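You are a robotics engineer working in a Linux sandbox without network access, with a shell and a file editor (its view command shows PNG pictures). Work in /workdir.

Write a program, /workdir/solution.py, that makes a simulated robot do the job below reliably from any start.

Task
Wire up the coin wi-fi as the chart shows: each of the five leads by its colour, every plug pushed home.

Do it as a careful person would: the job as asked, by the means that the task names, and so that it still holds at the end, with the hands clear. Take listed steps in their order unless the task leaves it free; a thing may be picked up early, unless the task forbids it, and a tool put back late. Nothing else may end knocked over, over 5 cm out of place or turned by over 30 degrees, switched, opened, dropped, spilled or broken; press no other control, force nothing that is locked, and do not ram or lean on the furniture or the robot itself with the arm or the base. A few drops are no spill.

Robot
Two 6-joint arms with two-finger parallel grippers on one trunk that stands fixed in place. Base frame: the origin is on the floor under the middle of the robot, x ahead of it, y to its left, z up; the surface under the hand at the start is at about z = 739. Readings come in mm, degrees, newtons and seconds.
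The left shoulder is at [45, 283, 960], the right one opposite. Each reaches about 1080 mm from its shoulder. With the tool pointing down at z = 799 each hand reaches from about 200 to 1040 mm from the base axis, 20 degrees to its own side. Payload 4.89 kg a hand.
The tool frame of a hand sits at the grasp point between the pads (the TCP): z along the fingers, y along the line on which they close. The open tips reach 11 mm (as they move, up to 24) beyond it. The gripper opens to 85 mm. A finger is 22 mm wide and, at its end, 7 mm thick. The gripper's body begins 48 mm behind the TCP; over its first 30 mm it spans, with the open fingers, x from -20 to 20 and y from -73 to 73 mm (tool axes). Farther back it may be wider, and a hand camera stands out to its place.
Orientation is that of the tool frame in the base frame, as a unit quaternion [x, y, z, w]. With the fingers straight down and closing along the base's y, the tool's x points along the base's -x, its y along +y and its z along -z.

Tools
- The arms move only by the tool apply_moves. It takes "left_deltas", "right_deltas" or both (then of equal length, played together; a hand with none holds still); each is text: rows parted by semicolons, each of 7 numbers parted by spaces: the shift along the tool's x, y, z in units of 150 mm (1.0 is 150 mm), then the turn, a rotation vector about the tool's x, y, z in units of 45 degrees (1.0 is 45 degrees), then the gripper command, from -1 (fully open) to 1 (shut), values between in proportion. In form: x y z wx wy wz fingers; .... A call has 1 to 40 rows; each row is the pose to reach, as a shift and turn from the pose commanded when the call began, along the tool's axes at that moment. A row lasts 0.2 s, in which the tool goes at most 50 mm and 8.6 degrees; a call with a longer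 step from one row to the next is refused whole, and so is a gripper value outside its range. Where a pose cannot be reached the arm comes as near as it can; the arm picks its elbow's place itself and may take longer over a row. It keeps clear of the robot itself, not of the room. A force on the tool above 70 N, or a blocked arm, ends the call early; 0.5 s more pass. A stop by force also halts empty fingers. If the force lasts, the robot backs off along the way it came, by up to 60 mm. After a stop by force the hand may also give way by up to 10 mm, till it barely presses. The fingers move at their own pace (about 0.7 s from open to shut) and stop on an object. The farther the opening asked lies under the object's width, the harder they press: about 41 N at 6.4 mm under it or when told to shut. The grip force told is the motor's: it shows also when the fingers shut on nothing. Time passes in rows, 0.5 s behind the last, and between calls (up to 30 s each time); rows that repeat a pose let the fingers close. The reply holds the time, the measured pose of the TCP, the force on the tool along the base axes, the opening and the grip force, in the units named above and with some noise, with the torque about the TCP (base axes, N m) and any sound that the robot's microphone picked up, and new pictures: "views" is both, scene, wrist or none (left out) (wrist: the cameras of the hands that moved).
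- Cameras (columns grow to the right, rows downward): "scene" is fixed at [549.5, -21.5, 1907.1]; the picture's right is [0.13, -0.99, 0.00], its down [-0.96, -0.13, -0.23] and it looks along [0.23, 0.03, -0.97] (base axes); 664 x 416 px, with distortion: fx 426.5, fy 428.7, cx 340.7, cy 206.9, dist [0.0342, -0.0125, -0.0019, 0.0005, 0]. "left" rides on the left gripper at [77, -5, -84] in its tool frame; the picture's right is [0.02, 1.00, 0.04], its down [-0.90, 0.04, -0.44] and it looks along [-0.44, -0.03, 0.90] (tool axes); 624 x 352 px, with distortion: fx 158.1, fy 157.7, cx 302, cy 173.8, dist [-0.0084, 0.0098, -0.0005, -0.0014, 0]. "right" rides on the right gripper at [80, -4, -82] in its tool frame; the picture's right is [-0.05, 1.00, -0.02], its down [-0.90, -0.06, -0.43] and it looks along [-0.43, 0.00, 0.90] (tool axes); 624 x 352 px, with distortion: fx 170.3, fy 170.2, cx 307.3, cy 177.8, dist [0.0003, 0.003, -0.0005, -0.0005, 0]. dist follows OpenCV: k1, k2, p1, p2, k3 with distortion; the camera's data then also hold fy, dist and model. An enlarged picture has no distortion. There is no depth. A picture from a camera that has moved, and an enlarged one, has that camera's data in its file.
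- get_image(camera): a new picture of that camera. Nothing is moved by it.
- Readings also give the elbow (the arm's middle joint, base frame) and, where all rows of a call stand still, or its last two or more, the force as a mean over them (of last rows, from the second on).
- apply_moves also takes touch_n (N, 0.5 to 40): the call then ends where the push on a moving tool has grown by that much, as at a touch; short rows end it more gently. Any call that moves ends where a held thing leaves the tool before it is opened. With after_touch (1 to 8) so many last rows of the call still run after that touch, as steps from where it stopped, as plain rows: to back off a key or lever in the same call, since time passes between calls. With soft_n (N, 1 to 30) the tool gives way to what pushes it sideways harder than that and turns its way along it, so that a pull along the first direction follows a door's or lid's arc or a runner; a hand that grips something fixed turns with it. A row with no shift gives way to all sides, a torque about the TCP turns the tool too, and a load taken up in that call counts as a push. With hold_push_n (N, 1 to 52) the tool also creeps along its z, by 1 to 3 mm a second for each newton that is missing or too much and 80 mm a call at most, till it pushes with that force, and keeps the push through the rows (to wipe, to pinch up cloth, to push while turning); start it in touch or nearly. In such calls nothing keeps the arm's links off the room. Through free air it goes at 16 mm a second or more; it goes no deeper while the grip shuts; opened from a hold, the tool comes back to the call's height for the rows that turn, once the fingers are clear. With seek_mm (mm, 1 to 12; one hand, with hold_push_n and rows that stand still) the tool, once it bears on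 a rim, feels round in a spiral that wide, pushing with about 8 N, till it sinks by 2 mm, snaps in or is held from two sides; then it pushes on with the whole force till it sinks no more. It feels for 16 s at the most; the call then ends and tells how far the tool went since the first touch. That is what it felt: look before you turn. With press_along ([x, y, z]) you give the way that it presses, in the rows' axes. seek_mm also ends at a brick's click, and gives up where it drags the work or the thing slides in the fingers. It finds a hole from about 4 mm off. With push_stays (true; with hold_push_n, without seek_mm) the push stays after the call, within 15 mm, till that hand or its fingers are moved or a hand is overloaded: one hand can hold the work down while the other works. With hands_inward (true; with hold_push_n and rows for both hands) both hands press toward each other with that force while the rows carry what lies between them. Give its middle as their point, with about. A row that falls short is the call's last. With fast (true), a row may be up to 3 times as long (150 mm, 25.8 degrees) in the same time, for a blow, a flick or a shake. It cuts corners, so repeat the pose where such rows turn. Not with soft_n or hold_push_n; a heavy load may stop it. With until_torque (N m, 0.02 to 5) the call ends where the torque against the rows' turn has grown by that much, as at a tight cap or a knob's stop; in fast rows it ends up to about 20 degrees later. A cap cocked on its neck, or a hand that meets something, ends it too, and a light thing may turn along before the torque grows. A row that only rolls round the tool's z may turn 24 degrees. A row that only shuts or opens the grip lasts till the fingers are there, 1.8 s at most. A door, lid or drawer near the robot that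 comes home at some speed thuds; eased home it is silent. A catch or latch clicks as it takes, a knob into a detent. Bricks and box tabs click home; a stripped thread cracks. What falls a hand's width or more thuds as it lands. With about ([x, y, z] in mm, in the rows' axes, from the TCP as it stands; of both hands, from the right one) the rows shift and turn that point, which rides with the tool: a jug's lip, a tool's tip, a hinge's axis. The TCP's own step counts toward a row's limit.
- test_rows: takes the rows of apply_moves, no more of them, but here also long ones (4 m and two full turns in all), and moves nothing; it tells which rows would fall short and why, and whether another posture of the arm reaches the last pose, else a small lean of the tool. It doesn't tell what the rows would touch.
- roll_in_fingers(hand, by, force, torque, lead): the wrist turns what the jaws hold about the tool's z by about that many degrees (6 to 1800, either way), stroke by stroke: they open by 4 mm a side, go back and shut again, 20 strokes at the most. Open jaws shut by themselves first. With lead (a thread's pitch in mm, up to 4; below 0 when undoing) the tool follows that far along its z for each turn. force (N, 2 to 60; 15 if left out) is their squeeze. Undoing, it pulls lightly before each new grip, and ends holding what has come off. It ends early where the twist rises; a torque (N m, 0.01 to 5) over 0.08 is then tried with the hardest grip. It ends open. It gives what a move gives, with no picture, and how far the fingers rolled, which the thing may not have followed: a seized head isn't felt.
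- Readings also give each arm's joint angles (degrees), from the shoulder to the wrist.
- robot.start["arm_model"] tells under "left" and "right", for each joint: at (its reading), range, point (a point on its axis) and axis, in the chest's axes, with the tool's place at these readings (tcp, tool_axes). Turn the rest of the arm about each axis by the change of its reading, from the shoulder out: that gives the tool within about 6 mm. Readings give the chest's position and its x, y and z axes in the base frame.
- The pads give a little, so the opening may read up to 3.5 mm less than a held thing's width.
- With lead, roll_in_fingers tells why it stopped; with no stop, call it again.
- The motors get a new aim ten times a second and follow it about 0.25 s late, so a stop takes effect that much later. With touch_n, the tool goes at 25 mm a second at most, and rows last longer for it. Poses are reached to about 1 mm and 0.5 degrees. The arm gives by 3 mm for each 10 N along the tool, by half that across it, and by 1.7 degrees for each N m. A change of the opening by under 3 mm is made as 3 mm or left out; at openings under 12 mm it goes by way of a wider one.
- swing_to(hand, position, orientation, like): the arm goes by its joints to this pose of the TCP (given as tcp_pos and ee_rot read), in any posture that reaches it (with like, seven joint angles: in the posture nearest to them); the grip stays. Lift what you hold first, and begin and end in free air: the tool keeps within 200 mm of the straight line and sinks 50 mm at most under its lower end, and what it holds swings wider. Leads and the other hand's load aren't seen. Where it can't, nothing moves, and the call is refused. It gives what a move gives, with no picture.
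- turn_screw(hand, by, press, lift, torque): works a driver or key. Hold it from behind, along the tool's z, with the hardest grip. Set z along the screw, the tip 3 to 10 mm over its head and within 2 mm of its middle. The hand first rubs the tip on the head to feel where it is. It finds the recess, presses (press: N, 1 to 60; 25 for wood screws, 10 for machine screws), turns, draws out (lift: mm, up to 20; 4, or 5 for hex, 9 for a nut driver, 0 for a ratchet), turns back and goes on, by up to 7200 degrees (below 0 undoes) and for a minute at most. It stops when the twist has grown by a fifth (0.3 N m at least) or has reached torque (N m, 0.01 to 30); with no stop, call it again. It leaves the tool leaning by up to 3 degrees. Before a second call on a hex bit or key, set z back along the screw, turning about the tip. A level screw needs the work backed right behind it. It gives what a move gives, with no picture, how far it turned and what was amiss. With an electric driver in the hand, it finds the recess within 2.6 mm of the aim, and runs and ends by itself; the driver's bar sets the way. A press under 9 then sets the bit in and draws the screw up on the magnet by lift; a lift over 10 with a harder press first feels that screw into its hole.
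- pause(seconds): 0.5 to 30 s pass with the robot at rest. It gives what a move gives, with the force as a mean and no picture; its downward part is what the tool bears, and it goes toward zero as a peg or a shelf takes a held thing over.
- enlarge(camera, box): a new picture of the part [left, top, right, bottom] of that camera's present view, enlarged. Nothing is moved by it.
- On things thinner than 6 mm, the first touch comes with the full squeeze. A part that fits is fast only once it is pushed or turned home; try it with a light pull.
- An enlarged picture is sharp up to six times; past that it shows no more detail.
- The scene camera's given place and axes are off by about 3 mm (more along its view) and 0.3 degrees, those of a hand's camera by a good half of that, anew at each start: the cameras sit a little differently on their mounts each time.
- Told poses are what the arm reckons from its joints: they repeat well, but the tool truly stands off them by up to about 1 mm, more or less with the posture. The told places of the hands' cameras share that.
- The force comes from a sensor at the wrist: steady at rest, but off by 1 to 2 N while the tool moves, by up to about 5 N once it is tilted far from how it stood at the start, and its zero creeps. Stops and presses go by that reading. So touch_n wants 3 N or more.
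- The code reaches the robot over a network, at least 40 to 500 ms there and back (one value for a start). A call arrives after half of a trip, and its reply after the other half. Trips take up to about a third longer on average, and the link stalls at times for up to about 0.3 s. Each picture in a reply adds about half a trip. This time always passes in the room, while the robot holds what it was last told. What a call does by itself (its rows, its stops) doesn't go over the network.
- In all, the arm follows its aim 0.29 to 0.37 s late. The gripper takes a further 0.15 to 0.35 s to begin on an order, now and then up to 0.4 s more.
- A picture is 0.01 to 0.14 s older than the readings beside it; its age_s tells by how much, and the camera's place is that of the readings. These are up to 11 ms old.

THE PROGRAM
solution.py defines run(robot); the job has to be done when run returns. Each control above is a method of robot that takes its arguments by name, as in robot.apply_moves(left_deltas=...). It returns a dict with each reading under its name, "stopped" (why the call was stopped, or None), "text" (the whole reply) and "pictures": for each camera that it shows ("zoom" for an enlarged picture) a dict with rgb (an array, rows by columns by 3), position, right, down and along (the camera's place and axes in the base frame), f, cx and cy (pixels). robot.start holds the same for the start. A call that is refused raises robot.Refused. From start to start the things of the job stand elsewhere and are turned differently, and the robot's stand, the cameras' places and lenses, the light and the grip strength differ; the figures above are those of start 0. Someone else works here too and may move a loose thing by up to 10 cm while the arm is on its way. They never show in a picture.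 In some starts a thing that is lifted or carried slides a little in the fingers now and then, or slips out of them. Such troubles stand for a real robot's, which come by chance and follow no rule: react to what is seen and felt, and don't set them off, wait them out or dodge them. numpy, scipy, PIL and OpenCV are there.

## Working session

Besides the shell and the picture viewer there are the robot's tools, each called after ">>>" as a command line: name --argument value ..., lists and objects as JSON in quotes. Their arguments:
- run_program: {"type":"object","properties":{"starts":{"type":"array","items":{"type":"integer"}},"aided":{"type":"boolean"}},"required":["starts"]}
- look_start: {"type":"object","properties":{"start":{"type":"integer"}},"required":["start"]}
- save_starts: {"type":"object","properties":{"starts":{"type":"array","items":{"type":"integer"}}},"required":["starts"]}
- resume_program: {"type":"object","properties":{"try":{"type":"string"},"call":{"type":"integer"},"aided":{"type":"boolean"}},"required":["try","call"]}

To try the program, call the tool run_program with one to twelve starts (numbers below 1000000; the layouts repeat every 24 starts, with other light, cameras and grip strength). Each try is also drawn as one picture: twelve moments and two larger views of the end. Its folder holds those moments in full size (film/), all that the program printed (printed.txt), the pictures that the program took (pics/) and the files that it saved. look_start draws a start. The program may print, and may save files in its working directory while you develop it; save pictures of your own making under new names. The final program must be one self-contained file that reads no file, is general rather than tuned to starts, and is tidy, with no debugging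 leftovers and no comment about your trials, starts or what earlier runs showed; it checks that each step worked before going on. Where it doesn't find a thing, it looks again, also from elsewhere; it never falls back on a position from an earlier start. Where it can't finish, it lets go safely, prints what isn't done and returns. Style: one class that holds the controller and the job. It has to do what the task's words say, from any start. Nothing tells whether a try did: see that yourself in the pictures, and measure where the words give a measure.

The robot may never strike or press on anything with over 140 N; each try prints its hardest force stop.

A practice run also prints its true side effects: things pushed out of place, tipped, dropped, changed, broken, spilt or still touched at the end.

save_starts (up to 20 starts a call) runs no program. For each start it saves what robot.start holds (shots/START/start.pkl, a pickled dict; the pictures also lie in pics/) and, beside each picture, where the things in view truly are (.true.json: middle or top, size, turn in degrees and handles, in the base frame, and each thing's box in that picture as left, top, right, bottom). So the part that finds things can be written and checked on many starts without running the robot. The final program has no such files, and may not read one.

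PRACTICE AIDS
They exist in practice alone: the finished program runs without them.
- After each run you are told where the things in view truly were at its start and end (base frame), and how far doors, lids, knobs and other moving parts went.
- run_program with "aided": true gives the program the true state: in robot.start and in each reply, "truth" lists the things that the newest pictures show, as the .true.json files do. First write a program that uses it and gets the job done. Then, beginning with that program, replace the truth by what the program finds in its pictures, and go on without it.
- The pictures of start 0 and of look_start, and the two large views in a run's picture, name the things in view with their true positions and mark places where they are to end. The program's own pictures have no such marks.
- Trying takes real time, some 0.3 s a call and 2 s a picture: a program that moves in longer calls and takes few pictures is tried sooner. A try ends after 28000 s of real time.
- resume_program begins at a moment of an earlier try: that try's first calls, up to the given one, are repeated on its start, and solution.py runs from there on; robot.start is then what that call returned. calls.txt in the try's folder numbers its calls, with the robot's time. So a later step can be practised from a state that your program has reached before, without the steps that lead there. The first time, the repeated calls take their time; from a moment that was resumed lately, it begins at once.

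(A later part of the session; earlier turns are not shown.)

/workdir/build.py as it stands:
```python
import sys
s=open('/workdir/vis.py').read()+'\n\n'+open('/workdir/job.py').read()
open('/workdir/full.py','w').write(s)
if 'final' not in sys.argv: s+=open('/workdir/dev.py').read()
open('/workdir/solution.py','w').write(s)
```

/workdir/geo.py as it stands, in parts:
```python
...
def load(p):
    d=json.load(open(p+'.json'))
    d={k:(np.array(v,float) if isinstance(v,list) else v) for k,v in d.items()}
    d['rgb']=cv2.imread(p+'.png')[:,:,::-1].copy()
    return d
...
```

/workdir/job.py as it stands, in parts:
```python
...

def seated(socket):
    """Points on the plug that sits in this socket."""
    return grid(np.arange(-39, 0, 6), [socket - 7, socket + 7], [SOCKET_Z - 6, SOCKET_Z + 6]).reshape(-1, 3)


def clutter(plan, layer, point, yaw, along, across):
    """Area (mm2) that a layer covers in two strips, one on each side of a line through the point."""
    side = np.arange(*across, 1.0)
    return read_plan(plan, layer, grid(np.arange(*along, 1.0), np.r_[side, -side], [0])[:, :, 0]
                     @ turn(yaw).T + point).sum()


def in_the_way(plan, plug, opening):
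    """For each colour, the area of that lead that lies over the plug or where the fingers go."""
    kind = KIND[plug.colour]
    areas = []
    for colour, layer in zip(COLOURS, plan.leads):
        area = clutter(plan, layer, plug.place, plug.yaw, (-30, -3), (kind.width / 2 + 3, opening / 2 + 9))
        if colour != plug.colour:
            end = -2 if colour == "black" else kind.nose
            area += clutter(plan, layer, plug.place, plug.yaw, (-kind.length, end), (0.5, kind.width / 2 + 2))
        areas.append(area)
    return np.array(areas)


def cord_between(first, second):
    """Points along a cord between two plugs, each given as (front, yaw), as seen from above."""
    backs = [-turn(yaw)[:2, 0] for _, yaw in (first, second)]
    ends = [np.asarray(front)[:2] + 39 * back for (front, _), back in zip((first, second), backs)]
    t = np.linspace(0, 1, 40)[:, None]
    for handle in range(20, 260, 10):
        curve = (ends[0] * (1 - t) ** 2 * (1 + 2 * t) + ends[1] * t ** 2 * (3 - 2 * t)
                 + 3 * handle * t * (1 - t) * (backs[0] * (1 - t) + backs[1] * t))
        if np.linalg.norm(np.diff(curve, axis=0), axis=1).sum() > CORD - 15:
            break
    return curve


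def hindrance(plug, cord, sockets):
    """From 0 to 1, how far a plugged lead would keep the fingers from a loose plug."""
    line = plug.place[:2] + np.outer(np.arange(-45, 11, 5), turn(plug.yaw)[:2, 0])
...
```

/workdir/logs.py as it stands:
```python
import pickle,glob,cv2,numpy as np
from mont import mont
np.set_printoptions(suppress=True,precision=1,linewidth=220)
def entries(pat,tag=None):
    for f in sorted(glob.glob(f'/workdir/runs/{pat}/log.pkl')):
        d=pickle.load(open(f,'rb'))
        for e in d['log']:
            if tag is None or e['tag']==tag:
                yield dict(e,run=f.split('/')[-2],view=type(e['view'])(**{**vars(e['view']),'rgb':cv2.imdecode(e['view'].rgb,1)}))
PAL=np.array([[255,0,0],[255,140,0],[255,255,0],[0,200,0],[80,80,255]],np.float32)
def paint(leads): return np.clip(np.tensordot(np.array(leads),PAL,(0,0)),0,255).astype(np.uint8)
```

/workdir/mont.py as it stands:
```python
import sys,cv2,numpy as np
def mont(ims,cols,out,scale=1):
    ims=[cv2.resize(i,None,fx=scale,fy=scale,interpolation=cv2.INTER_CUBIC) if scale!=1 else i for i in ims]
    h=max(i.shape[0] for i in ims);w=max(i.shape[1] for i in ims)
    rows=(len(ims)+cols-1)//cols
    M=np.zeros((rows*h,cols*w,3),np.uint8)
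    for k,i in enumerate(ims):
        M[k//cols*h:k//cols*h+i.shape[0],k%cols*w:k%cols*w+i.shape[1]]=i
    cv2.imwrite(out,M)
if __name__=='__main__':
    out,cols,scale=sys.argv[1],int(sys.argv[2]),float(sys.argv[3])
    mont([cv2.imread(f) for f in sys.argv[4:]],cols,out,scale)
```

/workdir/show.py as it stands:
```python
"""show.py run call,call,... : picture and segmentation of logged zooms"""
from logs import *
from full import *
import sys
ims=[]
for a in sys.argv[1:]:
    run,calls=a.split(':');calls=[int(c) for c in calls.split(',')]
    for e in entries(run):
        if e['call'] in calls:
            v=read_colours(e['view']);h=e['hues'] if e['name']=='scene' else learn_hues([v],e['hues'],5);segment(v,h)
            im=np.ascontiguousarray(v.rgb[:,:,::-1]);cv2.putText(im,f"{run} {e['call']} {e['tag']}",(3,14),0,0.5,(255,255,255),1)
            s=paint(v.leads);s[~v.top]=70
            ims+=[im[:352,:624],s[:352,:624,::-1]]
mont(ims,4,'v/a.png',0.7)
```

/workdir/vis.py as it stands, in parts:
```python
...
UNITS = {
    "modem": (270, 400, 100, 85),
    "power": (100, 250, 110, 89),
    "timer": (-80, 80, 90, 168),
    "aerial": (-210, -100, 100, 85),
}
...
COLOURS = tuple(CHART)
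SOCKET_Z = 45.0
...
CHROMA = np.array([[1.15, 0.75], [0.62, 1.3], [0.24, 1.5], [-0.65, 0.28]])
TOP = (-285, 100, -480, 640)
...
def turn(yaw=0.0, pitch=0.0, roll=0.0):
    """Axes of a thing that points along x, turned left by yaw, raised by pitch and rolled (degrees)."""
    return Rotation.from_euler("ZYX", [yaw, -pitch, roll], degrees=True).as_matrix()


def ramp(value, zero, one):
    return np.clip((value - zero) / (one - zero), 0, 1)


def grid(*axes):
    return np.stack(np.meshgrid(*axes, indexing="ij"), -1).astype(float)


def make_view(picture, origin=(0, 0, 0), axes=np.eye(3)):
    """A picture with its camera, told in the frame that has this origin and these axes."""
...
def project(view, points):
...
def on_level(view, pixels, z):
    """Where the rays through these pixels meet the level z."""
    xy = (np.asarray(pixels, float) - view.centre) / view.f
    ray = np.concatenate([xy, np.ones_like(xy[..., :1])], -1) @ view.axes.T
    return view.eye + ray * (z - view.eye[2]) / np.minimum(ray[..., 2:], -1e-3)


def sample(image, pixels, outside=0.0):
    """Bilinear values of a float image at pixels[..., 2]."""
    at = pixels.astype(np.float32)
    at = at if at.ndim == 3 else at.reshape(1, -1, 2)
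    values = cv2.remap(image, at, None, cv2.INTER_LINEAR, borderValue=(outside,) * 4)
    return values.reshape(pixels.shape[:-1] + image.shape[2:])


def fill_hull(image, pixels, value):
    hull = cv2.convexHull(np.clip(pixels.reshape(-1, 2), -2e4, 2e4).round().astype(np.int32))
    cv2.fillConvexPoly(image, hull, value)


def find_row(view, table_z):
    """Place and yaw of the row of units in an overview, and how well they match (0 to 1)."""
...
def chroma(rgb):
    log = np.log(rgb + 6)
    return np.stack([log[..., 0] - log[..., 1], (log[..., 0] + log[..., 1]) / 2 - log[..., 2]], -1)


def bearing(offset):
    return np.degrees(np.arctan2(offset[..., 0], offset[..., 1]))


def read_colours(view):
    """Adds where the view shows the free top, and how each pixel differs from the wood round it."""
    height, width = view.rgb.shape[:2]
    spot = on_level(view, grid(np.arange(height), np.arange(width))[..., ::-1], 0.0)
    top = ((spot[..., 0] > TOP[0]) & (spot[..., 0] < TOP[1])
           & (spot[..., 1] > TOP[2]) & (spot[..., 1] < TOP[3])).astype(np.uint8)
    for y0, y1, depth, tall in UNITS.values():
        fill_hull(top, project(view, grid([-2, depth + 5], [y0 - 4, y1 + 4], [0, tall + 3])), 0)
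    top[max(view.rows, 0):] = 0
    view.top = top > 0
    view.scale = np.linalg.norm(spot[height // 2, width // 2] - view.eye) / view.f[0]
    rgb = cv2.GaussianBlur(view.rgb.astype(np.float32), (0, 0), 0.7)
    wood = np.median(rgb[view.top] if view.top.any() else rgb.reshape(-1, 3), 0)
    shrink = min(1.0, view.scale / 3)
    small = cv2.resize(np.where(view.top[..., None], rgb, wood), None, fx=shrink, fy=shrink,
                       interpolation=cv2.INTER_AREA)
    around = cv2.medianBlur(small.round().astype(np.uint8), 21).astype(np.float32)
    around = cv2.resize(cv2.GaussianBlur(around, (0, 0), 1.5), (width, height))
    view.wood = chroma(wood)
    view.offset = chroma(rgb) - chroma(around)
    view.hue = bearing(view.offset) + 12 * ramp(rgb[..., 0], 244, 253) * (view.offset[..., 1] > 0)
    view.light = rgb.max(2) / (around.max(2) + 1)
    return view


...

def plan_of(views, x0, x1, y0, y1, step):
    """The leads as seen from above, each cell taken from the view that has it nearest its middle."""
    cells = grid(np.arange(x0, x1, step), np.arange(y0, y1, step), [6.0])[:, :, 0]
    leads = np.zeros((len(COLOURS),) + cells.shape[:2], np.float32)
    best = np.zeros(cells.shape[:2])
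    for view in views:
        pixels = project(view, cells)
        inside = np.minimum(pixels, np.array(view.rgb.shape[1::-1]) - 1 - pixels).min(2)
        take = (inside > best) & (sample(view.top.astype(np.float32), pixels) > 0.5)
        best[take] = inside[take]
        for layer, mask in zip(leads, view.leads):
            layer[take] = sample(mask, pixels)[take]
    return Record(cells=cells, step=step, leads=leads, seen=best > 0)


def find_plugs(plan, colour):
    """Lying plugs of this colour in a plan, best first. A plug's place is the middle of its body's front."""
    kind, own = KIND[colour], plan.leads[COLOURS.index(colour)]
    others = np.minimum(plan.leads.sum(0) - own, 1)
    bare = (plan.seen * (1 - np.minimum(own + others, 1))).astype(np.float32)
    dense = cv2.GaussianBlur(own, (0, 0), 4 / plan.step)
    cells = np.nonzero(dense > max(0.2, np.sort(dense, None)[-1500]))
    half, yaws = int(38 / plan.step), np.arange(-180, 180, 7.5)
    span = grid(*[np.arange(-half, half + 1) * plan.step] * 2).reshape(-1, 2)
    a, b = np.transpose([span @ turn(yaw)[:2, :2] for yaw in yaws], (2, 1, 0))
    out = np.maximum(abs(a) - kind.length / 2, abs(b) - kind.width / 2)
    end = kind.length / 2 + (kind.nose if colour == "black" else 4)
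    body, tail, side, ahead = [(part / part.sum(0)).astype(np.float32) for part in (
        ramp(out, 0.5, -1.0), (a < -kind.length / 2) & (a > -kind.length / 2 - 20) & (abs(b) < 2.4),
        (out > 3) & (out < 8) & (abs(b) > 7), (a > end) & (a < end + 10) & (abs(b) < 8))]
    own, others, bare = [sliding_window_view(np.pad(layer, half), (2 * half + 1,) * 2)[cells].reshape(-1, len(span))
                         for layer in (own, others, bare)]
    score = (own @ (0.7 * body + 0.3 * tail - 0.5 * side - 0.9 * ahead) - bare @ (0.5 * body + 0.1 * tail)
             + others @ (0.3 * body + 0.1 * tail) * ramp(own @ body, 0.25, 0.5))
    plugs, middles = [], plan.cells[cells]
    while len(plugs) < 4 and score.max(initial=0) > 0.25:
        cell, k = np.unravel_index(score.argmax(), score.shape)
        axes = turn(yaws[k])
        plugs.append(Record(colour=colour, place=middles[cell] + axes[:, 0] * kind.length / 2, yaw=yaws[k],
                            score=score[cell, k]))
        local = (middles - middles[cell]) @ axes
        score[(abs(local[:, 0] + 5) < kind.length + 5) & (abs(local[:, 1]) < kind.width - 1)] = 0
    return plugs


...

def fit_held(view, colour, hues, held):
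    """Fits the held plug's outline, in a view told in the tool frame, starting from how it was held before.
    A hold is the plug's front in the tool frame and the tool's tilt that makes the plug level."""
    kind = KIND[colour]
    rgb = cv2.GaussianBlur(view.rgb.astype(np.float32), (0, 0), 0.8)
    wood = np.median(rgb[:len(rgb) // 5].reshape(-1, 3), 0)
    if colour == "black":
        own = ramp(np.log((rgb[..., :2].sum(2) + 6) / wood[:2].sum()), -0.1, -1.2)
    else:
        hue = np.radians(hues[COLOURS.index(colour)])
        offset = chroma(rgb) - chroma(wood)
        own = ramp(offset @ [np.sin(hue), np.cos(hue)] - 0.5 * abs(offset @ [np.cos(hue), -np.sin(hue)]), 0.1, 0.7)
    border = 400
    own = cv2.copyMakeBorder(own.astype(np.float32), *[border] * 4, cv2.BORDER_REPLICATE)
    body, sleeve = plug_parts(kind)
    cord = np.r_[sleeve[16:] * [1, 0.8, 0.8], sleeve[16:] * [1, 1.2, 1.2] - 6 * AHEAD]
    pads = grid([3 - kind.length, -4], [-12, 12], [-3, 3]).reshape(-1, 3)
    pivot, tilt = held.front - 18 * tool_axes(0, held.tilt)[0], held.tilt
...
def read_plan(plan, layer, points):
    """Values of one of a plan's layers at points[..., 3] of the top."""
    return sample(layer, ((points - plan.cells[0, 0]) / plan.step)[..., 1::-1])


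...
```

```bash
cd /workdir && cat > t13.py <<'EOF'
from logs import *
from vis import *
import sys,collections
R=collections.defaultdict(list)
for e in entries(sys.argv[1]):
    if e['tag'] not in('look_closely','survey'): continue
    if e['tag']=='survey' and e['call']>60: continue
    v=e['view'];rgb=cv2.GaussianBlur(v.rgb.astype(np.float32),(0,0),.7)
    for t in e['truth']:
        if t['colour'] in('black','green') or t['centre'][2]>20: continue
        pts=t['centre']+grid(np.arange(-8,9,2.),[-3,-1,1,3],[3]).reshape(-1,3)@turn(t['yaw']).T
        px=project(v,pts)
        if px.min()<2 or px[:,0].max()>v.rgb.shape[1]-2 or px[:,1].max()>min(v.rows,v.rgb.shape[0])-2: continue
        c=np.median(sample(rgb,px),0)
        R[e['run'],e['name'],t['colour']].append(np.r_[100*(c[1]-c[2])/(c[0]-c[2]),c])
    w=np.median(rgb[100:300].reshape(-1,3),0);R[e['run'],e['name'],'wood'].append(np.r_[100*(w[1]-w[2])/(w[0]-w[2]),w])
for run in sorted({k[0] for k in R}):
    print(run)
    for n in('scene','left','right'):
        print('  ',n[0],*[f"{c[0]}:{np.percentile([a[0] for a in R[run,n,c]],[0,50,100]).round().astype(int).tolist()}{np.median(R[run,n,c],0)[1:].astype(int)}" for c in COLOURS[:3]+('wood',) if R[run,n,c]])
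EOF
timeout 500 python -u t13.py '010_*'; python build.py; timeout 200 python show.py 010_start42:75
```

```text
010_start25
   s r:[2, 2, 3][212  64  61] o:[34, 37, 40][208 121  71] y:[84, 90, 94][244 229  96] w:[32, 32, 33][208 158 134]
   l r:[2, 3, 3][190  68  64] o:[39, 45, 50][188 115  55] y:[76, 82, 86][196 176  64] w:[29, 30, 31][165 120 101]
   r o:[39, 45, 48][254 156  76] w:[23, 28, 28][189 134 118]
010_start27
   s r:[12, 16, 20][149  80  68] o:[30, 36, 39][169 121  95] y:[54, 71, 74][202 163  80] w:[35, 35, 36][209 160 133]
   l r:[7, 7, 8][198  64  53] o:[42, 42, 42][195 102  34] y:[78, 79, 85][221 185  55] w:[34, 35, 38][176 136 115]
   r o:[45, 47, 50][215 129  54] y:[80, 90, 91][219 205  74] w:[36, 37, 50][173 140 119]
010_start29
   s r:[10, 11, 22][252  89  66] o:[49, 55, 61][252 161  51] y:[95, 96, 99][254 245  34] w:[55, 56, 58][239 176  95]
   l r:[8, 9, 10][253  66  48] y:[93, 93, 93][254 239  37] w:[57, 59, 61][200 152  83]
   r r:[9, 12, 19][252  77  50] o:[41, 51, 61][254 146  36] y:[78, 85, 91][254 220  26] w:[53, 55, 62][205 151  81]
010_start30
   s r:[-3, -3, -2][253  83  87] o:[41, 46, 49][254 162  85] y:[90, 93, 97][254 244 102] w:[54, 54, 55][211 172 126]
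   l r:[0, 3, 4][252  78  74] o:[45, 45, 45][254 157  78] y:[90, 90, 100][254 238  93] w:[51, 52, 52][212 167 116]
   r r:[1, 2, 3][248  85  82] o:[39, 40, 41][241 137  66] y:[67, 72, 77][241 191  65] w:[45, 46, 50][183 137  95]
010_start42
   s r:[20, 21, 22][161  67  44] o:[50, 52, 53][210 127  42] y:[90, 93, 94][253 239  41] w:[51, 52, 54][188 154 116]
   l r:[17, 17, 17][190  48  20] w:[52, 52, 52][150 118  84]
   r r:[15, 15, 16][185  45  20] o:[47, 50, 53][203 106  15] y:[78, 82, 90][198 164   5] w:[49, 51, 56][145 115  84]
```

View /workdir/v/a.png

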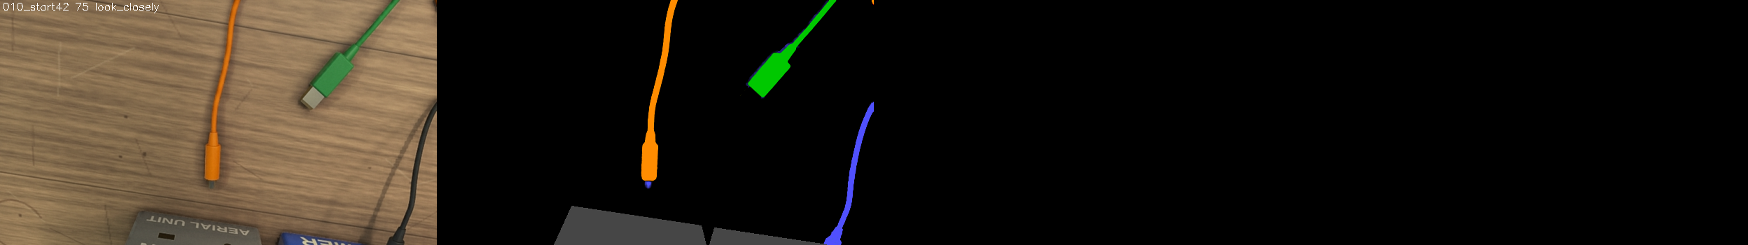

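```bash
cd /workdir && head -20 t6.py | cut -c1-200; echo ----; head -20 t7.py | cut -c1-200; echo ---; cat t10.py | cut -c1-200 | head -30; python - <<'EOF'
import pickle
d=pickle.load(open('/workdir/runs/007_start32/log.pkl','rb'))
print(type(d),len(d))
for e in d: print(e[0] if isinstance(e,tuple) else list(e)[:8], end=' | ')
EOF
```

```text
import pickle,glob,cv2,numpy as np,time,sys
from vis import *
np.set_printoptions(suppress=True,precision=1,linewidth=200)
for f in sorted(glob.glob('runs/007_*/log.pkl')):
    d=pickle.load(open(f,'rb'));T=[t for t in d['truth'] if 'plug' in t['name']]
    z=np.median([t['centre'][2] for t in T])-6
    q,_=find_row(make_view(d['log'][0]['pic']),z)
    o=np.r_[q[:2],z];A=turn(q[2])
    V=[read_colours(make_view(e['pic'],o,A)) for e in d['log'] if e['tag']=='tile']
    h=learn_hues(V,bearing(CHROMA-np.mean([v.wood for v in V],0)),8)
    for v in V: segment(v,h)
    plan=plan_of(V,-300,90,-420,600,1.5);s=f[9:16]
    for c in COLOURS:
        P=find_plugs(plan,c)[:2];L=[]
        for a,b in (P,P[::-1]):
            path=trace_cord(plan,a,500);end=b.place-turn(b.yaw)[:,0]*(KIND[c].length+10)
            D=[np.linalg.norm(p-end) for p,_ in path];k=int(np.argmin(D)) if D else 0
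            L.append(5*(k+1) if D and D[k]<6 else -len(path)*5)
        s+=f' {c[0]}{L}'
    print(s)
----
import pickle,cv2,numpy as np
from vis import *
from mont import mont
d=pickle.load(open('runs/009_start0/log.pkl','rb'));ims=[]
for e in d['log']:
    p,R=e['tool'];v=make_view(e['pic'],p,R);print(v.eye.round())
    a=np.arange(-130,130,.5);z=np.arange(-230,40,.5)
    P=grid(z,a);side=abs(v.eye[1])>abs(v.eye[0])
    Q=np.stack([P[...,1],0*P[...,0],P[...,0]] if side else [0*P[...,0],P[...,1],P[...,0]],-1)
    im=np.clip((sample(v.rgb.astype(np.float32),project(v,Q))/255)**0.6*255,0,255).astype(np.uint8)[:,:,::-1].copy()
    for t in range(-120,130,20): cv2.line(im,(int((t+130)*2),0),(int((t+130)*2),540),(0,255,255) if t%100==0 else (0,140,0),1)
    for t in range(-220,40,20): cv2.line(im,(0,int((t+230)*2)),(520,int((t+230)*2)),(0,255,255) if t%100==0 else (0,140,0),1)
    ims.append(im)
mont(ims,3,'v/a.png',1)
---
from logs import *
from full import *
import sys,collections
S=collections.defaultdict(lambda:collections.defaultdict(list))
for e in entries(sys.argv[1]):
    if e['tag'] not in('survey','look_closely'): continue
    if e['name']=='scene' and e['call']>60: continue
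    v=read_colours(e['view']);k=(e['run'][4:],e['name'][0]);size=np.linalg.norm(v.offset,axis=2)
    S[k]['n'].append(np.percentile(size[v.top],80));S[k]['w'].append(np.median(v.rgb[v.top],0))
    for t in e['truth']:
        if t['centre'][2]>12: continue
        P=grid(np.arange(-8,9,2.),[-2,0,2],[4]).reshape(-1,3)@turn(t['yaw']).T+t['centre']
        px=project(v,P)
        if sample(v.top.astype(np.float32),px).min()<1: continue
        if e['name']=='scene':
            # register
            m=np.where(v.top,size if t['colour']!='black' else 1-v.light,0).astype(np.float32);sh=grid(np.arange(-12,13),np.arange(-12,13)).reshape(-1,2)
            px=px+sh[np.argmax(sample(m,px[None]+sh[:,None]).mean(1))]
        S[k][t['colour']].append(np.c_[sample(v.offset,px),sample(v.light.astype(np.float32),px)])
for k,d in S.items():
    s=f"{k[0]} {k[1]} wood{np.mean(d['w'],0).round().astype(int)} n{np.max(d['n']):.2f}"
    for c in ('orange','yellow','black'):
        if d[c]:
            X=np.concatenate(d[c]);m=np.linalg.norm(X[:,:2],axis=1);b=bearing(X[:,:2])
            s+=f" |{c[0]} m{np.percentile(m,15):.2f}/{np.median(m):.2f} h{np.percentile(b,15):.0f}/{np.percentile(b,85):.0f} L{np.percentile(X[:,2],15):.2f}/{np.percentile(X[:,2],85):.2f}"
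    print(s)
<class 'dict'> 3
['l', 'o', 'g'] | ['q'] | ['t', 'r', 'u', 't', 'h'] | 
```

```bash
cd /workdir && cp vis.py vis_old.py && python - <<'EOF'
s=open('vis.py').read()
a=s.index('def read_colours(view):');b=s.index('def plan_of(')
new='''def seated(socket):
    """Points on the plug that sits in this socket."""
    return grid(np.arange(-39, 0, 6), [socket - 7, socket + 7], [SOCKET_Z - 6, SOCKET_Z + 6]).reshape(-1, 3)


def free_top(view, plugged):
    """Where the view shows the top, hidden neither by the units, their plugs nor the fingers."""
    spot = on_level(view, grid(*map(np.arange, view.rgb.shape[:2]))[..., ::-1], 0.0)
    top = ((spot[..., 0] > TOP[0]) & (spot[..., 0] < TOP[1])
           & (spot[..., 1] > TOP[2]) & (spot[..., 1] < TOP[3])).astype(np.uint8)
    for y0, y1, depth, height in UNITS.values():
        fill_hull(top, project(view, np.r_[grid([-2, depth + 5], [y0 - 4, y1 + 4], [0, height + 3]),
                                           grid([8, depth + 5], [y0 - 12, y1 + 12], [0, 1])]), 0)
    for socket in plugged:
        fill_hull(top, project(view, grid([-30, 0], [socket - 9, socket + 9], [SOCKET_Z - 6, SOCKET_Z + 6])), 0)
    top[max(view.rows, 0):] = 0
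    return top > 0


def name_colours(rgb):
    """For each of these colours, the index of the coloured lead that it is most like."""
    r, g, b = np.moveaxis(rgb, -1, 0)
    tint = (g - b) / np.maximum(r - b, 1e-3) - 0.1 * ramp(r, 244, 253) * ramp(g, 110, 150)
    return np.digitize(tint, [0.28, 0.61, 1.5])


def disc(view, radius):
    return cv2.getStructuringElement(cv2.MORPH_ELLIPSE, (2 * int(0.5 + radius / view.scale) + 1,) * 2)


def segment(view, plugged):
    """Adds view.leads: for each colour, how surely each pixel of the free top shows that lead (0 to 1)."""
    height, width = view.rgb.shape[:2]
    view.top = free_top(view, plugged)
    view.scale = np.linalg.norm(on_level(view, [width / 2, height / 2], 0.0) - view.eye) / view.f[0]
    rgb = cv2.GaussianBlur(view.rgb.astype(np.float32), (0, 0), 0.7)
    wood = np.median(rgb[view.top] if view.top.any() else rgb.reshape(-1, 3), 0)
    shrink = min(1.0, view.scale / 3)
    small = cv2.resize(np.where(view.top[..., None], rgb, wood), None, fx=shrink, fy=shrink,
                       interpolation=cv2.INTER_AREA)
    around = cv2.medianBlur(small.round().astype(np.uint8), 21).astype(np.float32)
    around = cv2.resize(cv2.GaussianBlur(around, (0, 0), 1.5), (width, height))
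    offset, light = chroma(rgb) - chroma(around), rgb.max(2) / (around.max(2) + 1)
    size, hue = np.linalg.norm(offset, axis=2), bearing(offset)
    lit = ramp(light, 0.2, 0.35)
    weight = ((size * lit * ramp(abs(hue), 135, 120)) ** 4 + 1e-9).astype(np.float32)[..., None]
    pure = cv2.GaussianBlur(np.concatenate([rgb * weight, weight], 2), (0, 0), max(0.6 / view.scale, 0.9))
    named = name_colours(pure[..., :3] / pure[..., 3:])
    leads = []
    for k, (usual, least) in enumerate(zip(bearing(CHROMA - chroma(wood)), (0.3, 0.19, 0.18, 0.36))):
        off = hue - usual
        if COLOURS[k] == "yellow":
            off += np.clip(-off, 0, 30 * ramp(light, 0.95, 1.05))
        like = (named == k) * lit * ramp(abs(off), 50, 35)
        sizes = size[view.top & (like > 0.5) & (size > 1.3 * least)]
        half = np.clip(0.5 * np.percentile(sizes, 60), least, 0.42) if len(sizes) > 30 else 0.4
        leads.append((ramp(size / half, 0.65, 1.35) * like).astype(np.float32))
    shine = (light > 1.0) * (1 - sum(leads))
    leads = [np.maximum(lead, shine * cv2.morphologyEx(lead, cv2.MORPH_CLOSE, disc(view, 2.5))) for lead in leads]
    greyer = -(offset @ chroma(wood)) / (chroma(wood) @ chroma(wood))
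    rest = ramp(sum(leads), 1, 0)
    core = (ramp(light, 0.7, 0.55) * ramp(greyer, 0.2, 0.45) * rest).astype(np.float32)
    leads.append(cv2.dilate(core, disc(view, 1.3)) * ramp(light, 0.78, 0.58) * rest)
    view.leads = [(mask * view.top).astype(np.float32) for mask in leads]
    return view


'''
s=s[:a]+new+s[b:]
s=s.replace('def fit_held(view, colour, hues, held):','def fit_held(view, colour, held):').replace("hue = np.radians(hues[COLOURS.index(colour)])","hue = np.radians(bearing(CHROMA[COLOURS.index(colour)] - chroma(wood)))")
open('vis.py','w').write(s)
j=open('job.py').read()
a=j.index('def seated(socket):');b=j.index('def clutter(')
open('job.py','w').write(j[:a]+j[b:])
EOF
python build.py
cat > t11.py <<'EOF'
from logs import *
from full import *
import sys,collections,itertools
def judge(e,V,plan,lim):
    out=[]
    for c in COLOURS:
        T=[t for t in e['truth'] if t['colour']==c and t['centre'][2]<30]
        seen=[on_level(v,project(v,t['centre']),6.) for t in T for v in V[:1]]
        P=find_plugs(plan,c);used=set()
        for p in P:
            cen=p.place-turn(p.yaw)[:,0]*14.5
            k=[i for i,t in enumerate(T) if np.linalg.norm(seen[i]-cen)<lim and i not in used and abs((p.yaw-t['yaw']+180)%360-180)<35]
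            if k: used.add(k[0])
            out.append((c[0],p.score,bool(k),cen.round()))
        for i,t in enumerate(T):
            if i not in used and read_plan(plan,cv2.erode(plan.seen.astype(np.float32),np.ones((int(24/plan.step),)*2)),t['centre'][None])[0]>.5: out.append((c[0],0,True,t['centre'].round()))
    return out
def report(name,e,V,plan,lim):
    bad=[f"{'T' if ok else 'F'}{c}{s:.2f}@{p[0]:.0f},{p[1]:.0f}" for c,s,ok,p in judge(e,V,plan,lim) if (ok and s<0.6) or (not ok and s>0.4)]
    if bad: print(name,*bad)
if sys.argv[1]=='007':
  for f in sorted(glob.glob('runs/007_*/log.pkl')):
    d=pickle.load(open(f,'rb'));T=[t for t in d['truth'] if 'plug' in t['name']]
    z=np.median([t['centre'][2] for t in T])-6
    q,_=find_row(make_view(d['log'][0]['pic']),z);o=np.r_[q[:2],z];A=turn(q[2])
    V=[segment(make_view(e['pic'],o,A),[]) for e in d['log'] if e['tag']=='tile']
    T=[dict(colour=t['name'].split()[0],centre=(np.array(t['centre'])-o)@A,yaw=t['yaw']+90-q[2]) for t in T]
    report(f[9:16],dict(truth=T),V,plan_of(V,-300,90,-480,640,1.5),22)
  sys.exit()
for (run,tag,name),g in itertools.groupby(entries(sys.argv[1]),key=lambda e:(e['run'],e['tag'],e['name'])):
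    g=list(g)
    if tag=='survey' and name=='scene':
        g=g[:4]
        if len(sys.argv)>2 and g[0]['call']*7%10>=10*float(sys.argv[2]): continue
        V=[segment(e['view'],e['plugged']) for e in g];plan=plan_of(V,-300,90,-480,640,1.5)
        T={(t['colour'],tuple(t['centre'].round(-1))):t for e in g for t in e['truth']};e=dict(g[0],truth=list(T.values()));lim=22
    elif tag=='look_closely':
        e=g[0];V=[segment(e['view'],e['plugged'])];x,y=e['plug'].place[:2];plan=plan_of(V,x-70,x+50,y-60,y+60,1.0);lim=10
    else: continue
    report(f"{run[4:]} {name[0]} {e['call']}",e,V,plan,lim)
EOF
sed -i "s/v=read_colours(e\['view'\]);h=.*segment(v,h)/v=segment(e['view'],e['plugged'])/" show.py
timeout 280 python -u t11.py 007 > o1.txt & timeout 500 python -u t11.py '010_*' 0.4; wait; cat o1.txt
```

```text
start25 r 52 To0.39@-122,-2
start25 s 90 Fb0.47@-18,184 Fb0.46@-81,190
start25 s 140 Fo0.43@-17,134 Fb0.65@-58,184 Fb0.46@-18,184
start25 s 190 Fr0.42@-15,237 Fo0.43@-17,134 Fb0.65@-58,184 Fb0.47@-18,184
start25 l 232 Fr0.42@-13,230 Fb0.51@-51,175
start25 s 270 Fr0.43@-15,237 Fr0.43@-17,376 Fo0.43@-15,-130 Fy0.45@-16,56 Fb0.45@-17,3 Fb0.41@-15,184
start27 l 102 Fo0.45@-21,-140
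start27 s 146 Fr0.42@-17,381 Fo0.51@-18,136 Fo0.42@-9,-128 Fy0.52@-18,57 Fg0.82@-90,-9 Tg0.00@-90,-42 Fb0.53@-17,6
start27 s 189 Fr0.48@-18,242 Fr0.42@-14,380 Fo0.48@-18,133 Fo0.43@-9,-128 Fy0.52@-18,57 Fb0.54@-17,6
start27 r 219 Fb0.45@-75,2
start27 s 250 Fr0.49@-18,242 Fr0.42@-14,380 Fo0.47@-18,133 Fo0.43@-9,-128 Fy0.52@-18,57 Fg0.42@-20,-182 Fb0.56@-17,6
start29 s 46 Fo0.48@-163,24 Fb0.62@-164,21 Fb0.45@-18,183
start29 s 96 Fo0.54@-157,21 Fy0.63@-18,327 Fy0.60@-18,57 Fb0.54@-162,23 Fb0.48@-23,183
start29 r 126 Fo0.53@-107,-24
start29 s 146 Fr0.49@-15,380 Fo0.58@-23,132 Fy0.65@-20,327 Fy0.60@-18,57 Fb0.53@-23,184 Fb0.46@-156,204
start29 s 196 Fr0.49@-15,380 Fo0.58@-23,132 Fy0.64@-18,327 Fy0.60@-18,57 Fb0.53@-23,184 Fb0.46@-156,204
start29 r 219 Fo0.45@-34,122 Fb0.42@-33,178
start29 r 226 Fo0.43@-34,122 Fb0.42@-32,178
start29 r 233 Fo0.43@-34,122 Fb0.40@-28,178
start29 s 286 Fr0.49@-15,380 Fo0.56@-18,-130 Fo0.47@-126,-6 Fy0.58@-17,324 Fg0.40@-14,-50 Fb0.52@-115,-11 Fb0.46@-15,183
start29 r 291 Fb0.48@-119,-10
start29 s 329 Fr0.46@-17,380 Fo0.57@-18,-129 Fy0.58@-17,324 Fb0.46@-15,183 Fb0.43@-18,2
start30 s 19 Fo0.42@-172,-99
start30 l 77 Ty0.51@-90,220
start30 l 102 Tr0.50@-130,328
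start30 r 166 Fo0.58@-78,214 Fb0.40@-13,170
start30 s 186 Fb0.63@-100,193
start30 r 283 Fo0.41@-95,80
start42 s 70 Fb0.49@-21,177
start42 s 120 Fr0.50@-23,228 Fo0.54@-29,-138 Fb0.49@-21,177
start42 s 163 Fr0.57@-26,369 Fr0.52@-23,230 Fo0.53@-29,-138 Fb0.49@-21,177
start42 r 168 Fo0.48@-98,-140
start42 s 213 Fr0.57@-26,369 Fr0.52@-23,230 Fo0.54@-30,-138 Fb0.48@-21,177
start42 r 243 Fb0.45@-143,111
start42 s 263 Fr0.57@-26,369 Fr0.52@-23,230 Fo0.61@-30,123 Fo0.51@-23,-136 Fy0.61@-23,318 Fg0.43@-22,-57 Fg0.42@-22,-189 Fb0.49@-21,177
start42 r 268 Fb0.40@-137,119
start30 Fo0.71@-90,217 Ty0.36@-98,214
start31 Fo0.56@-180,-114 Fo0.40@-174,-18 Fg0.68@-69,-191 Fg0.58@-48,-59 Fb0.62@-201,-84 Fb0.62@-259,-98
start34 Fb0.65@-208,119 Fb0.40@-165,130
start38 Fb0.44@-157,53
start45 Fb0.41@-190,104
```

```bash
cd /workdir && python - <<'EOF'
s=open('vis.py').read()
s=s.replace("bare = (plan.seen * (1 - np.minimum(own + others, 1))).astype(np.float32)","bare = 1 - np.minimum(own + others, 1)")
s=s.replace("grid([-30, 0], [socket - 9, socket + 9], [SOCKET_Z - 6, SOCKET_Z + 6])","grid([-38, 0], [socket - 10, socket + 10], [SOCKET_Z - 6, SOCKET_Z + 6])")
open('vis.py','w').write(s)
EOF
python build.py
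cat > show7.py <<'EOF'
"""show7.py start:x,y ... crop of 007 scene tiles around a place"""
from logs import *
from full import *
import sys
ims=[]
for a in sys.argv[1:]:
    run,xy=a.split(':');xy=[float(c) for c in xy.split(',')]
    if len(xy)==2:
        d=pickle.load(open(f'runs/007_start{run}/log.pkl','rb'));T=[t for t in d['truth'] if 'plug' in t['name']]
        z=np.median([t['centre'][2] for t in T])-6
        q,_=find_row(make_view(d['log'][0]['pic']),z);o=np.r_[q[:2],z];A=turn(q[2])
        V=[(make_view(e['pic'],o,A),[]) for e in d['log'] if e['tag']=='tile']
    else: V=[(e['view'],e['plugged']) for e in entries(run) if xy[0]<=e['call']<xy[0]+(4 if e['name']=='scene' else 1)]
    P=np.r_[xy[-2:],6];v,pl=min(V,key=lambda v:np.linalg.norm(project(v[0],P)-np.array(v[0].rgb.shape[1::-1])/2));segment(v,pl)
    px=project(v,grid(P[0]-np.arange(-70,70,.5),P[1]-np.arange(-70,70,.5),[6])[:,:,0])
    s=paint(v.leads);s[~v.top]=70
    ims+=[sample(x.astype(np.float32),px).astype(np.uint8)[:,:,::-1].copy() for x in(v.rgb,s)];cv2.putText(ims[-1],a,(3,14),0,0.5,(255,255,255),1)
mont(ims,6,'v/a.png',1)
EOF
timeout 250 python show7.py 30:-90,217 31:-69,-191 31:-220,-90 34:-208,119 010_start29:46,-164,21 010_start30:186,-100,193 010_start25:140,-58,184 010_start27:146,-90,-20 010_start25:52,-122,-2
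```

```text
(no output)
```

View /workdir/v/a.png

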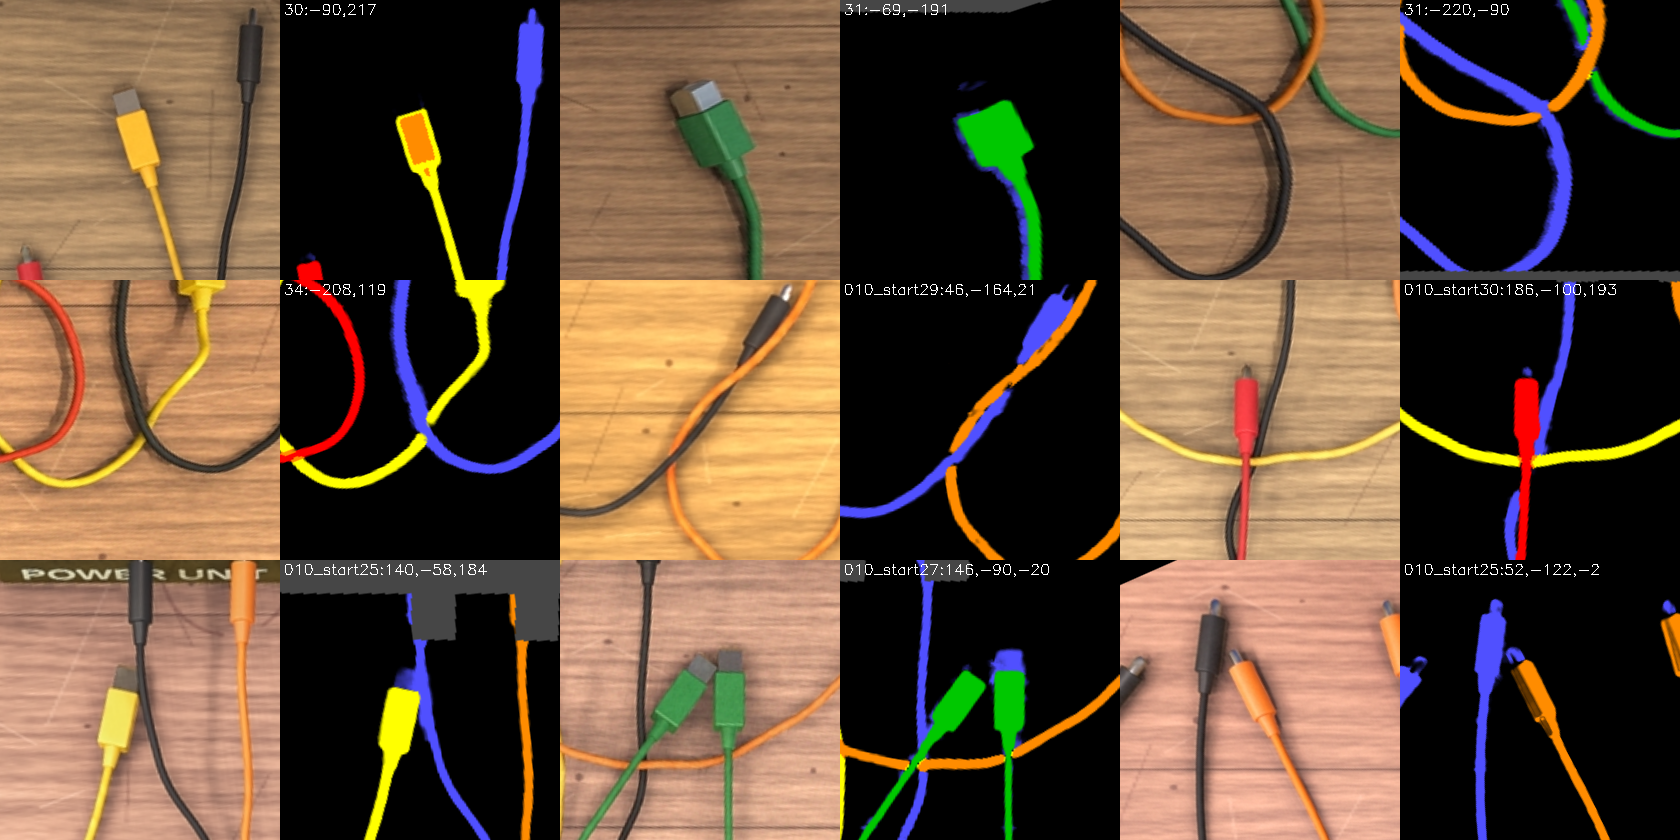

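```bash
cd /workdir && ls shots | tr '\n' ' '; ls shots/100 shots/100/pics; python - <<'EOF'
import pickle,glob,json,numpy as np
d=pickle.load(open('runs/007_start31/log.pkl','rb'))
for t in d['truth']:
    if 'green' in t['name'] and 'plug' in t['name']: print(t)
rows=[]
for f in sorted(glob.glob('shots/*/pics/*scene*.true.json')+glob.glob('shots/*/*scene*.true.json')):
    T=json.load(open(f));T=T['things'] if isinstance(T,dict) else T
    for t in T:
        if 'plug' in t['name']: rows.append((int(f.split('/')[1]),t['name'].split()[0],t['foot_top_z'][1]-t['foot_top_z'][0],t['tilt']))
for lan in (True,False):
    h=np.array([r[2] for r in rows if (r[1] in('green','yellow'))==lan]);print(len(h),np.histogram(h,np.arange(11,32))[0])
print([r for r in rows if r[2]>17.5])
EOF
```

```text
0 1 10 100 101 102 103 104 105 106 107 108 109 11 110 111 112 113 114 115 116 117 118 119 12 13 14 15 16 17 18 19 2 20 21 22 23 3 4 5 6 7 8 9 shots/100:
pics
start.pkl

shots/100/pics:
000_left.json
000_left.png
000_left.true.json
000_right.json
000_right.png
000_right.true.json
000_scene.json
000_scene.png
000_scene.true.json
{'name': 'green plug', 'centre': [825.0, -204.0, 742.0], 'size': [15.0, 12.0, 51.0], 'yaw': -69.0, 'tilt': 90, 'foot_top_z': [736.0, 748.0]}
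{'name': 'green plug', 'centre': [810.0, -328.0, 742.0], 'size': [15.0, 12.0, 51.0], 'yaw': -63.0, 'tilt': 90, 'foot_top_z': [736.0, 748.0]}
176 [  0 160  10   4   0   0   0   0   0   2   0   0   0   0   0   0   0   0
   0   0]
264 [  0 137  96  22   7   2   0   0   0   0   0   0   0   0   0   0   0   0
   0   0]
[(10, 'yellow', 20.0, 81), (106, 'yellow', 20.0, 81)]
```

```bash
cd /workdir && python - <<'EOF'
from logs import *
d=pickle.load(open('runs/007_start31/log.pkl','rb'))
print([e['tag'] for e in d['log']])
ims=[e['pic']['rgb'][:352,:624,::-1] for e in d['log'] if e['tag']=='tile'][:2]
mont(ims,2,'v/a.png',1.2)
EOF
```

```text
['scene', 'tile', 'tile', 'tile', 'tile', 'top', 'top', 'top', 'top', 'face', 'face', 'top', 'top', 'top', 'top', 'face', 'face']
```

View /workdir/v/a.png

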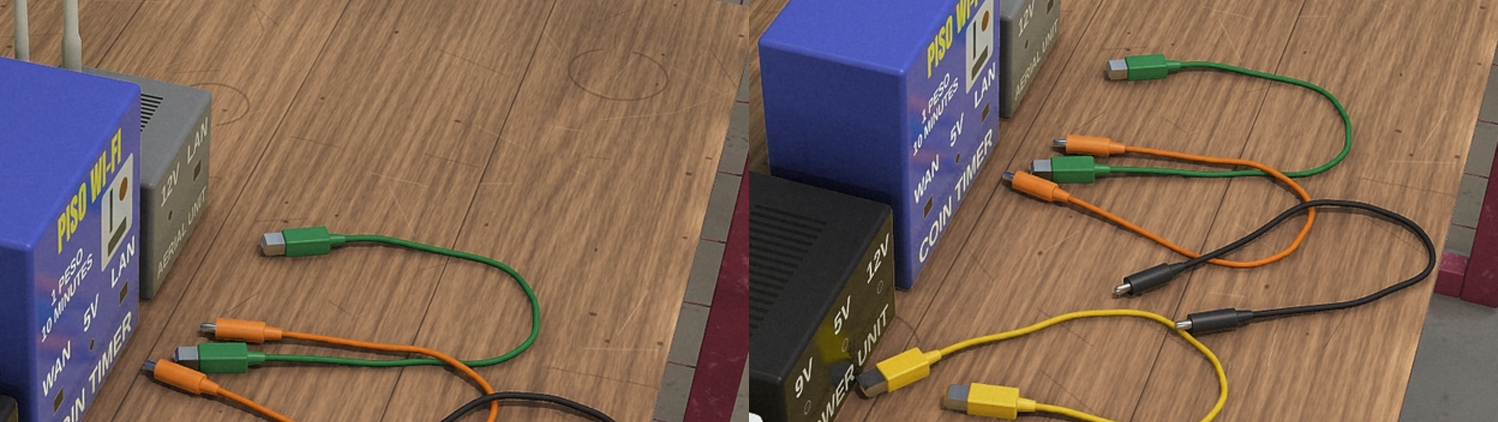

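```bash
cd /workdir && python - <<'EOF'
s=open('vis.py').read()
a=s.index('def name_colours(rgb):');b=s.index('def disc(')
new='''def parting(values, usual, reach):
    """The value near the usual one that best parts these values into two groups."""
    cuts = usual + np.linspace(-reach, reach, 31)
    off = np.r_[values[::1 + len(values) // 3000], -9] - cuts[:, None]
    smaller_group = np.minimum(0.5 - abs((off < 0).mean(1) - 0.5), 0.15)
    return cuts[np.argmin(np.exp(-0.5 * (off / 0.035) ** 2).mean(1) - 0.3 * smaller_group + 0.25 * abs(cuts - usual))]


def name_colours(rgb, vivid):
    """For each pixel, the index of the coloured lead that it is most like, judged by the vivid pixels."""
    r, g, b = np.moveaxis(rgb, -1, 0)
    tint = (g - b) / np.maximum(r - b, 1e-3)
    red = parting(tint[vivid & (tint < 0.58)], 0.27, 0.1)
    orange = parting(tint[vivid & (tint > red) & (tint < 1.1)], 0.62, 0.14)
    return np.digitize(tint, [red, orange, 1.5])


'''
s=s[:a]+new+s[b:]
s=s.replace('''    weight = ((size * lit * ramp(abs(hue), 135, 120)) ** 4 + 1e-9).astype(np.float32)[..., None]
''','''    vivid = size * lit * ramp(abs(hue), 135, 120)
    weight = (vivid ** 4 + 1e-9).astype(np.float32)[..., None]
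''').replace("name_colours(pure[..., :3] / pure[..., 3:])","name_colours(pure[..., :3] / pure[..., 3:], view.top & (vivid > 0.4) & (light > 0.6))")
open('vis.py','w').write(s)
EOF
python build.py
cat > t14.py <<'EOF'
from logs import *
import full
from full import *
import sys
rows=[]
def spy(rgb,vivid):
    r,g,b=np.moveaxis(rgb,-1,0);t=(g-b)/np.maximum(r-b,1e-3)
    red=parting(t[vivid&(t<.58)],.27,.1);o=parting(t[vivid&(t>red)&(t<1.1)],.62,.14)
    h=np.sqrt(np.histogram(t[vivid],np.arange(-.15,1.1,.005))[0]);row=np.repeat((h/max(h.max(),8)*255).astype(np.uint8)[:,None],3,1)
    for c in(red,o): row[int((c+.15)/.005)]=(0,0,255)
    rows.extend([row]*3);return orig(rgb,vivid)
orig=full.name_colours;full.name_colours=spy;ims=[]
def flush(n):
    im=np.zeros((200,250,3),np.uint8);a=np.array(rows)[:180];im[20:20+len(a),:a.shape[1]]=a[:,:250];cv2.putText(im,n,(3,14),0,.5,(0,255,255),1);ims.append(im);rows.clear()
for f in sorted(glob.glob('runs/007_*/log.pkl')):
    d=pickle.load(open(f,'rb'));T=[t for t in d['truth'] if 'plug' in t['name']]
    z=np.median([t['centre'][2] for t in T])-6
    q,_=find_row(make_view(d['log'][0]['pic']),z);o=np.r_[q[:2],z];A=turn(q[2])
    for e in d['log']:
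        if e['tag'] in('tile','top'): segment(make_view(e['pic'],o,A),[])
    rows.extend([rows[-1]*0+np.uint8([90,0,0])]*4)
    if len(rows)>150: flush(f[9:16])
for f in sorted(glob.glob('runs/010_*/log.pkl')):
    for e in entries(f.split('/')[1],'look_closely'): segment(e['view'],e['plugged'])
    flush(f[5:16])
mont(ims,4,'v/a.png',1.6)
EOF
timeout 500 python t14.py
```

```text
(no output)
```

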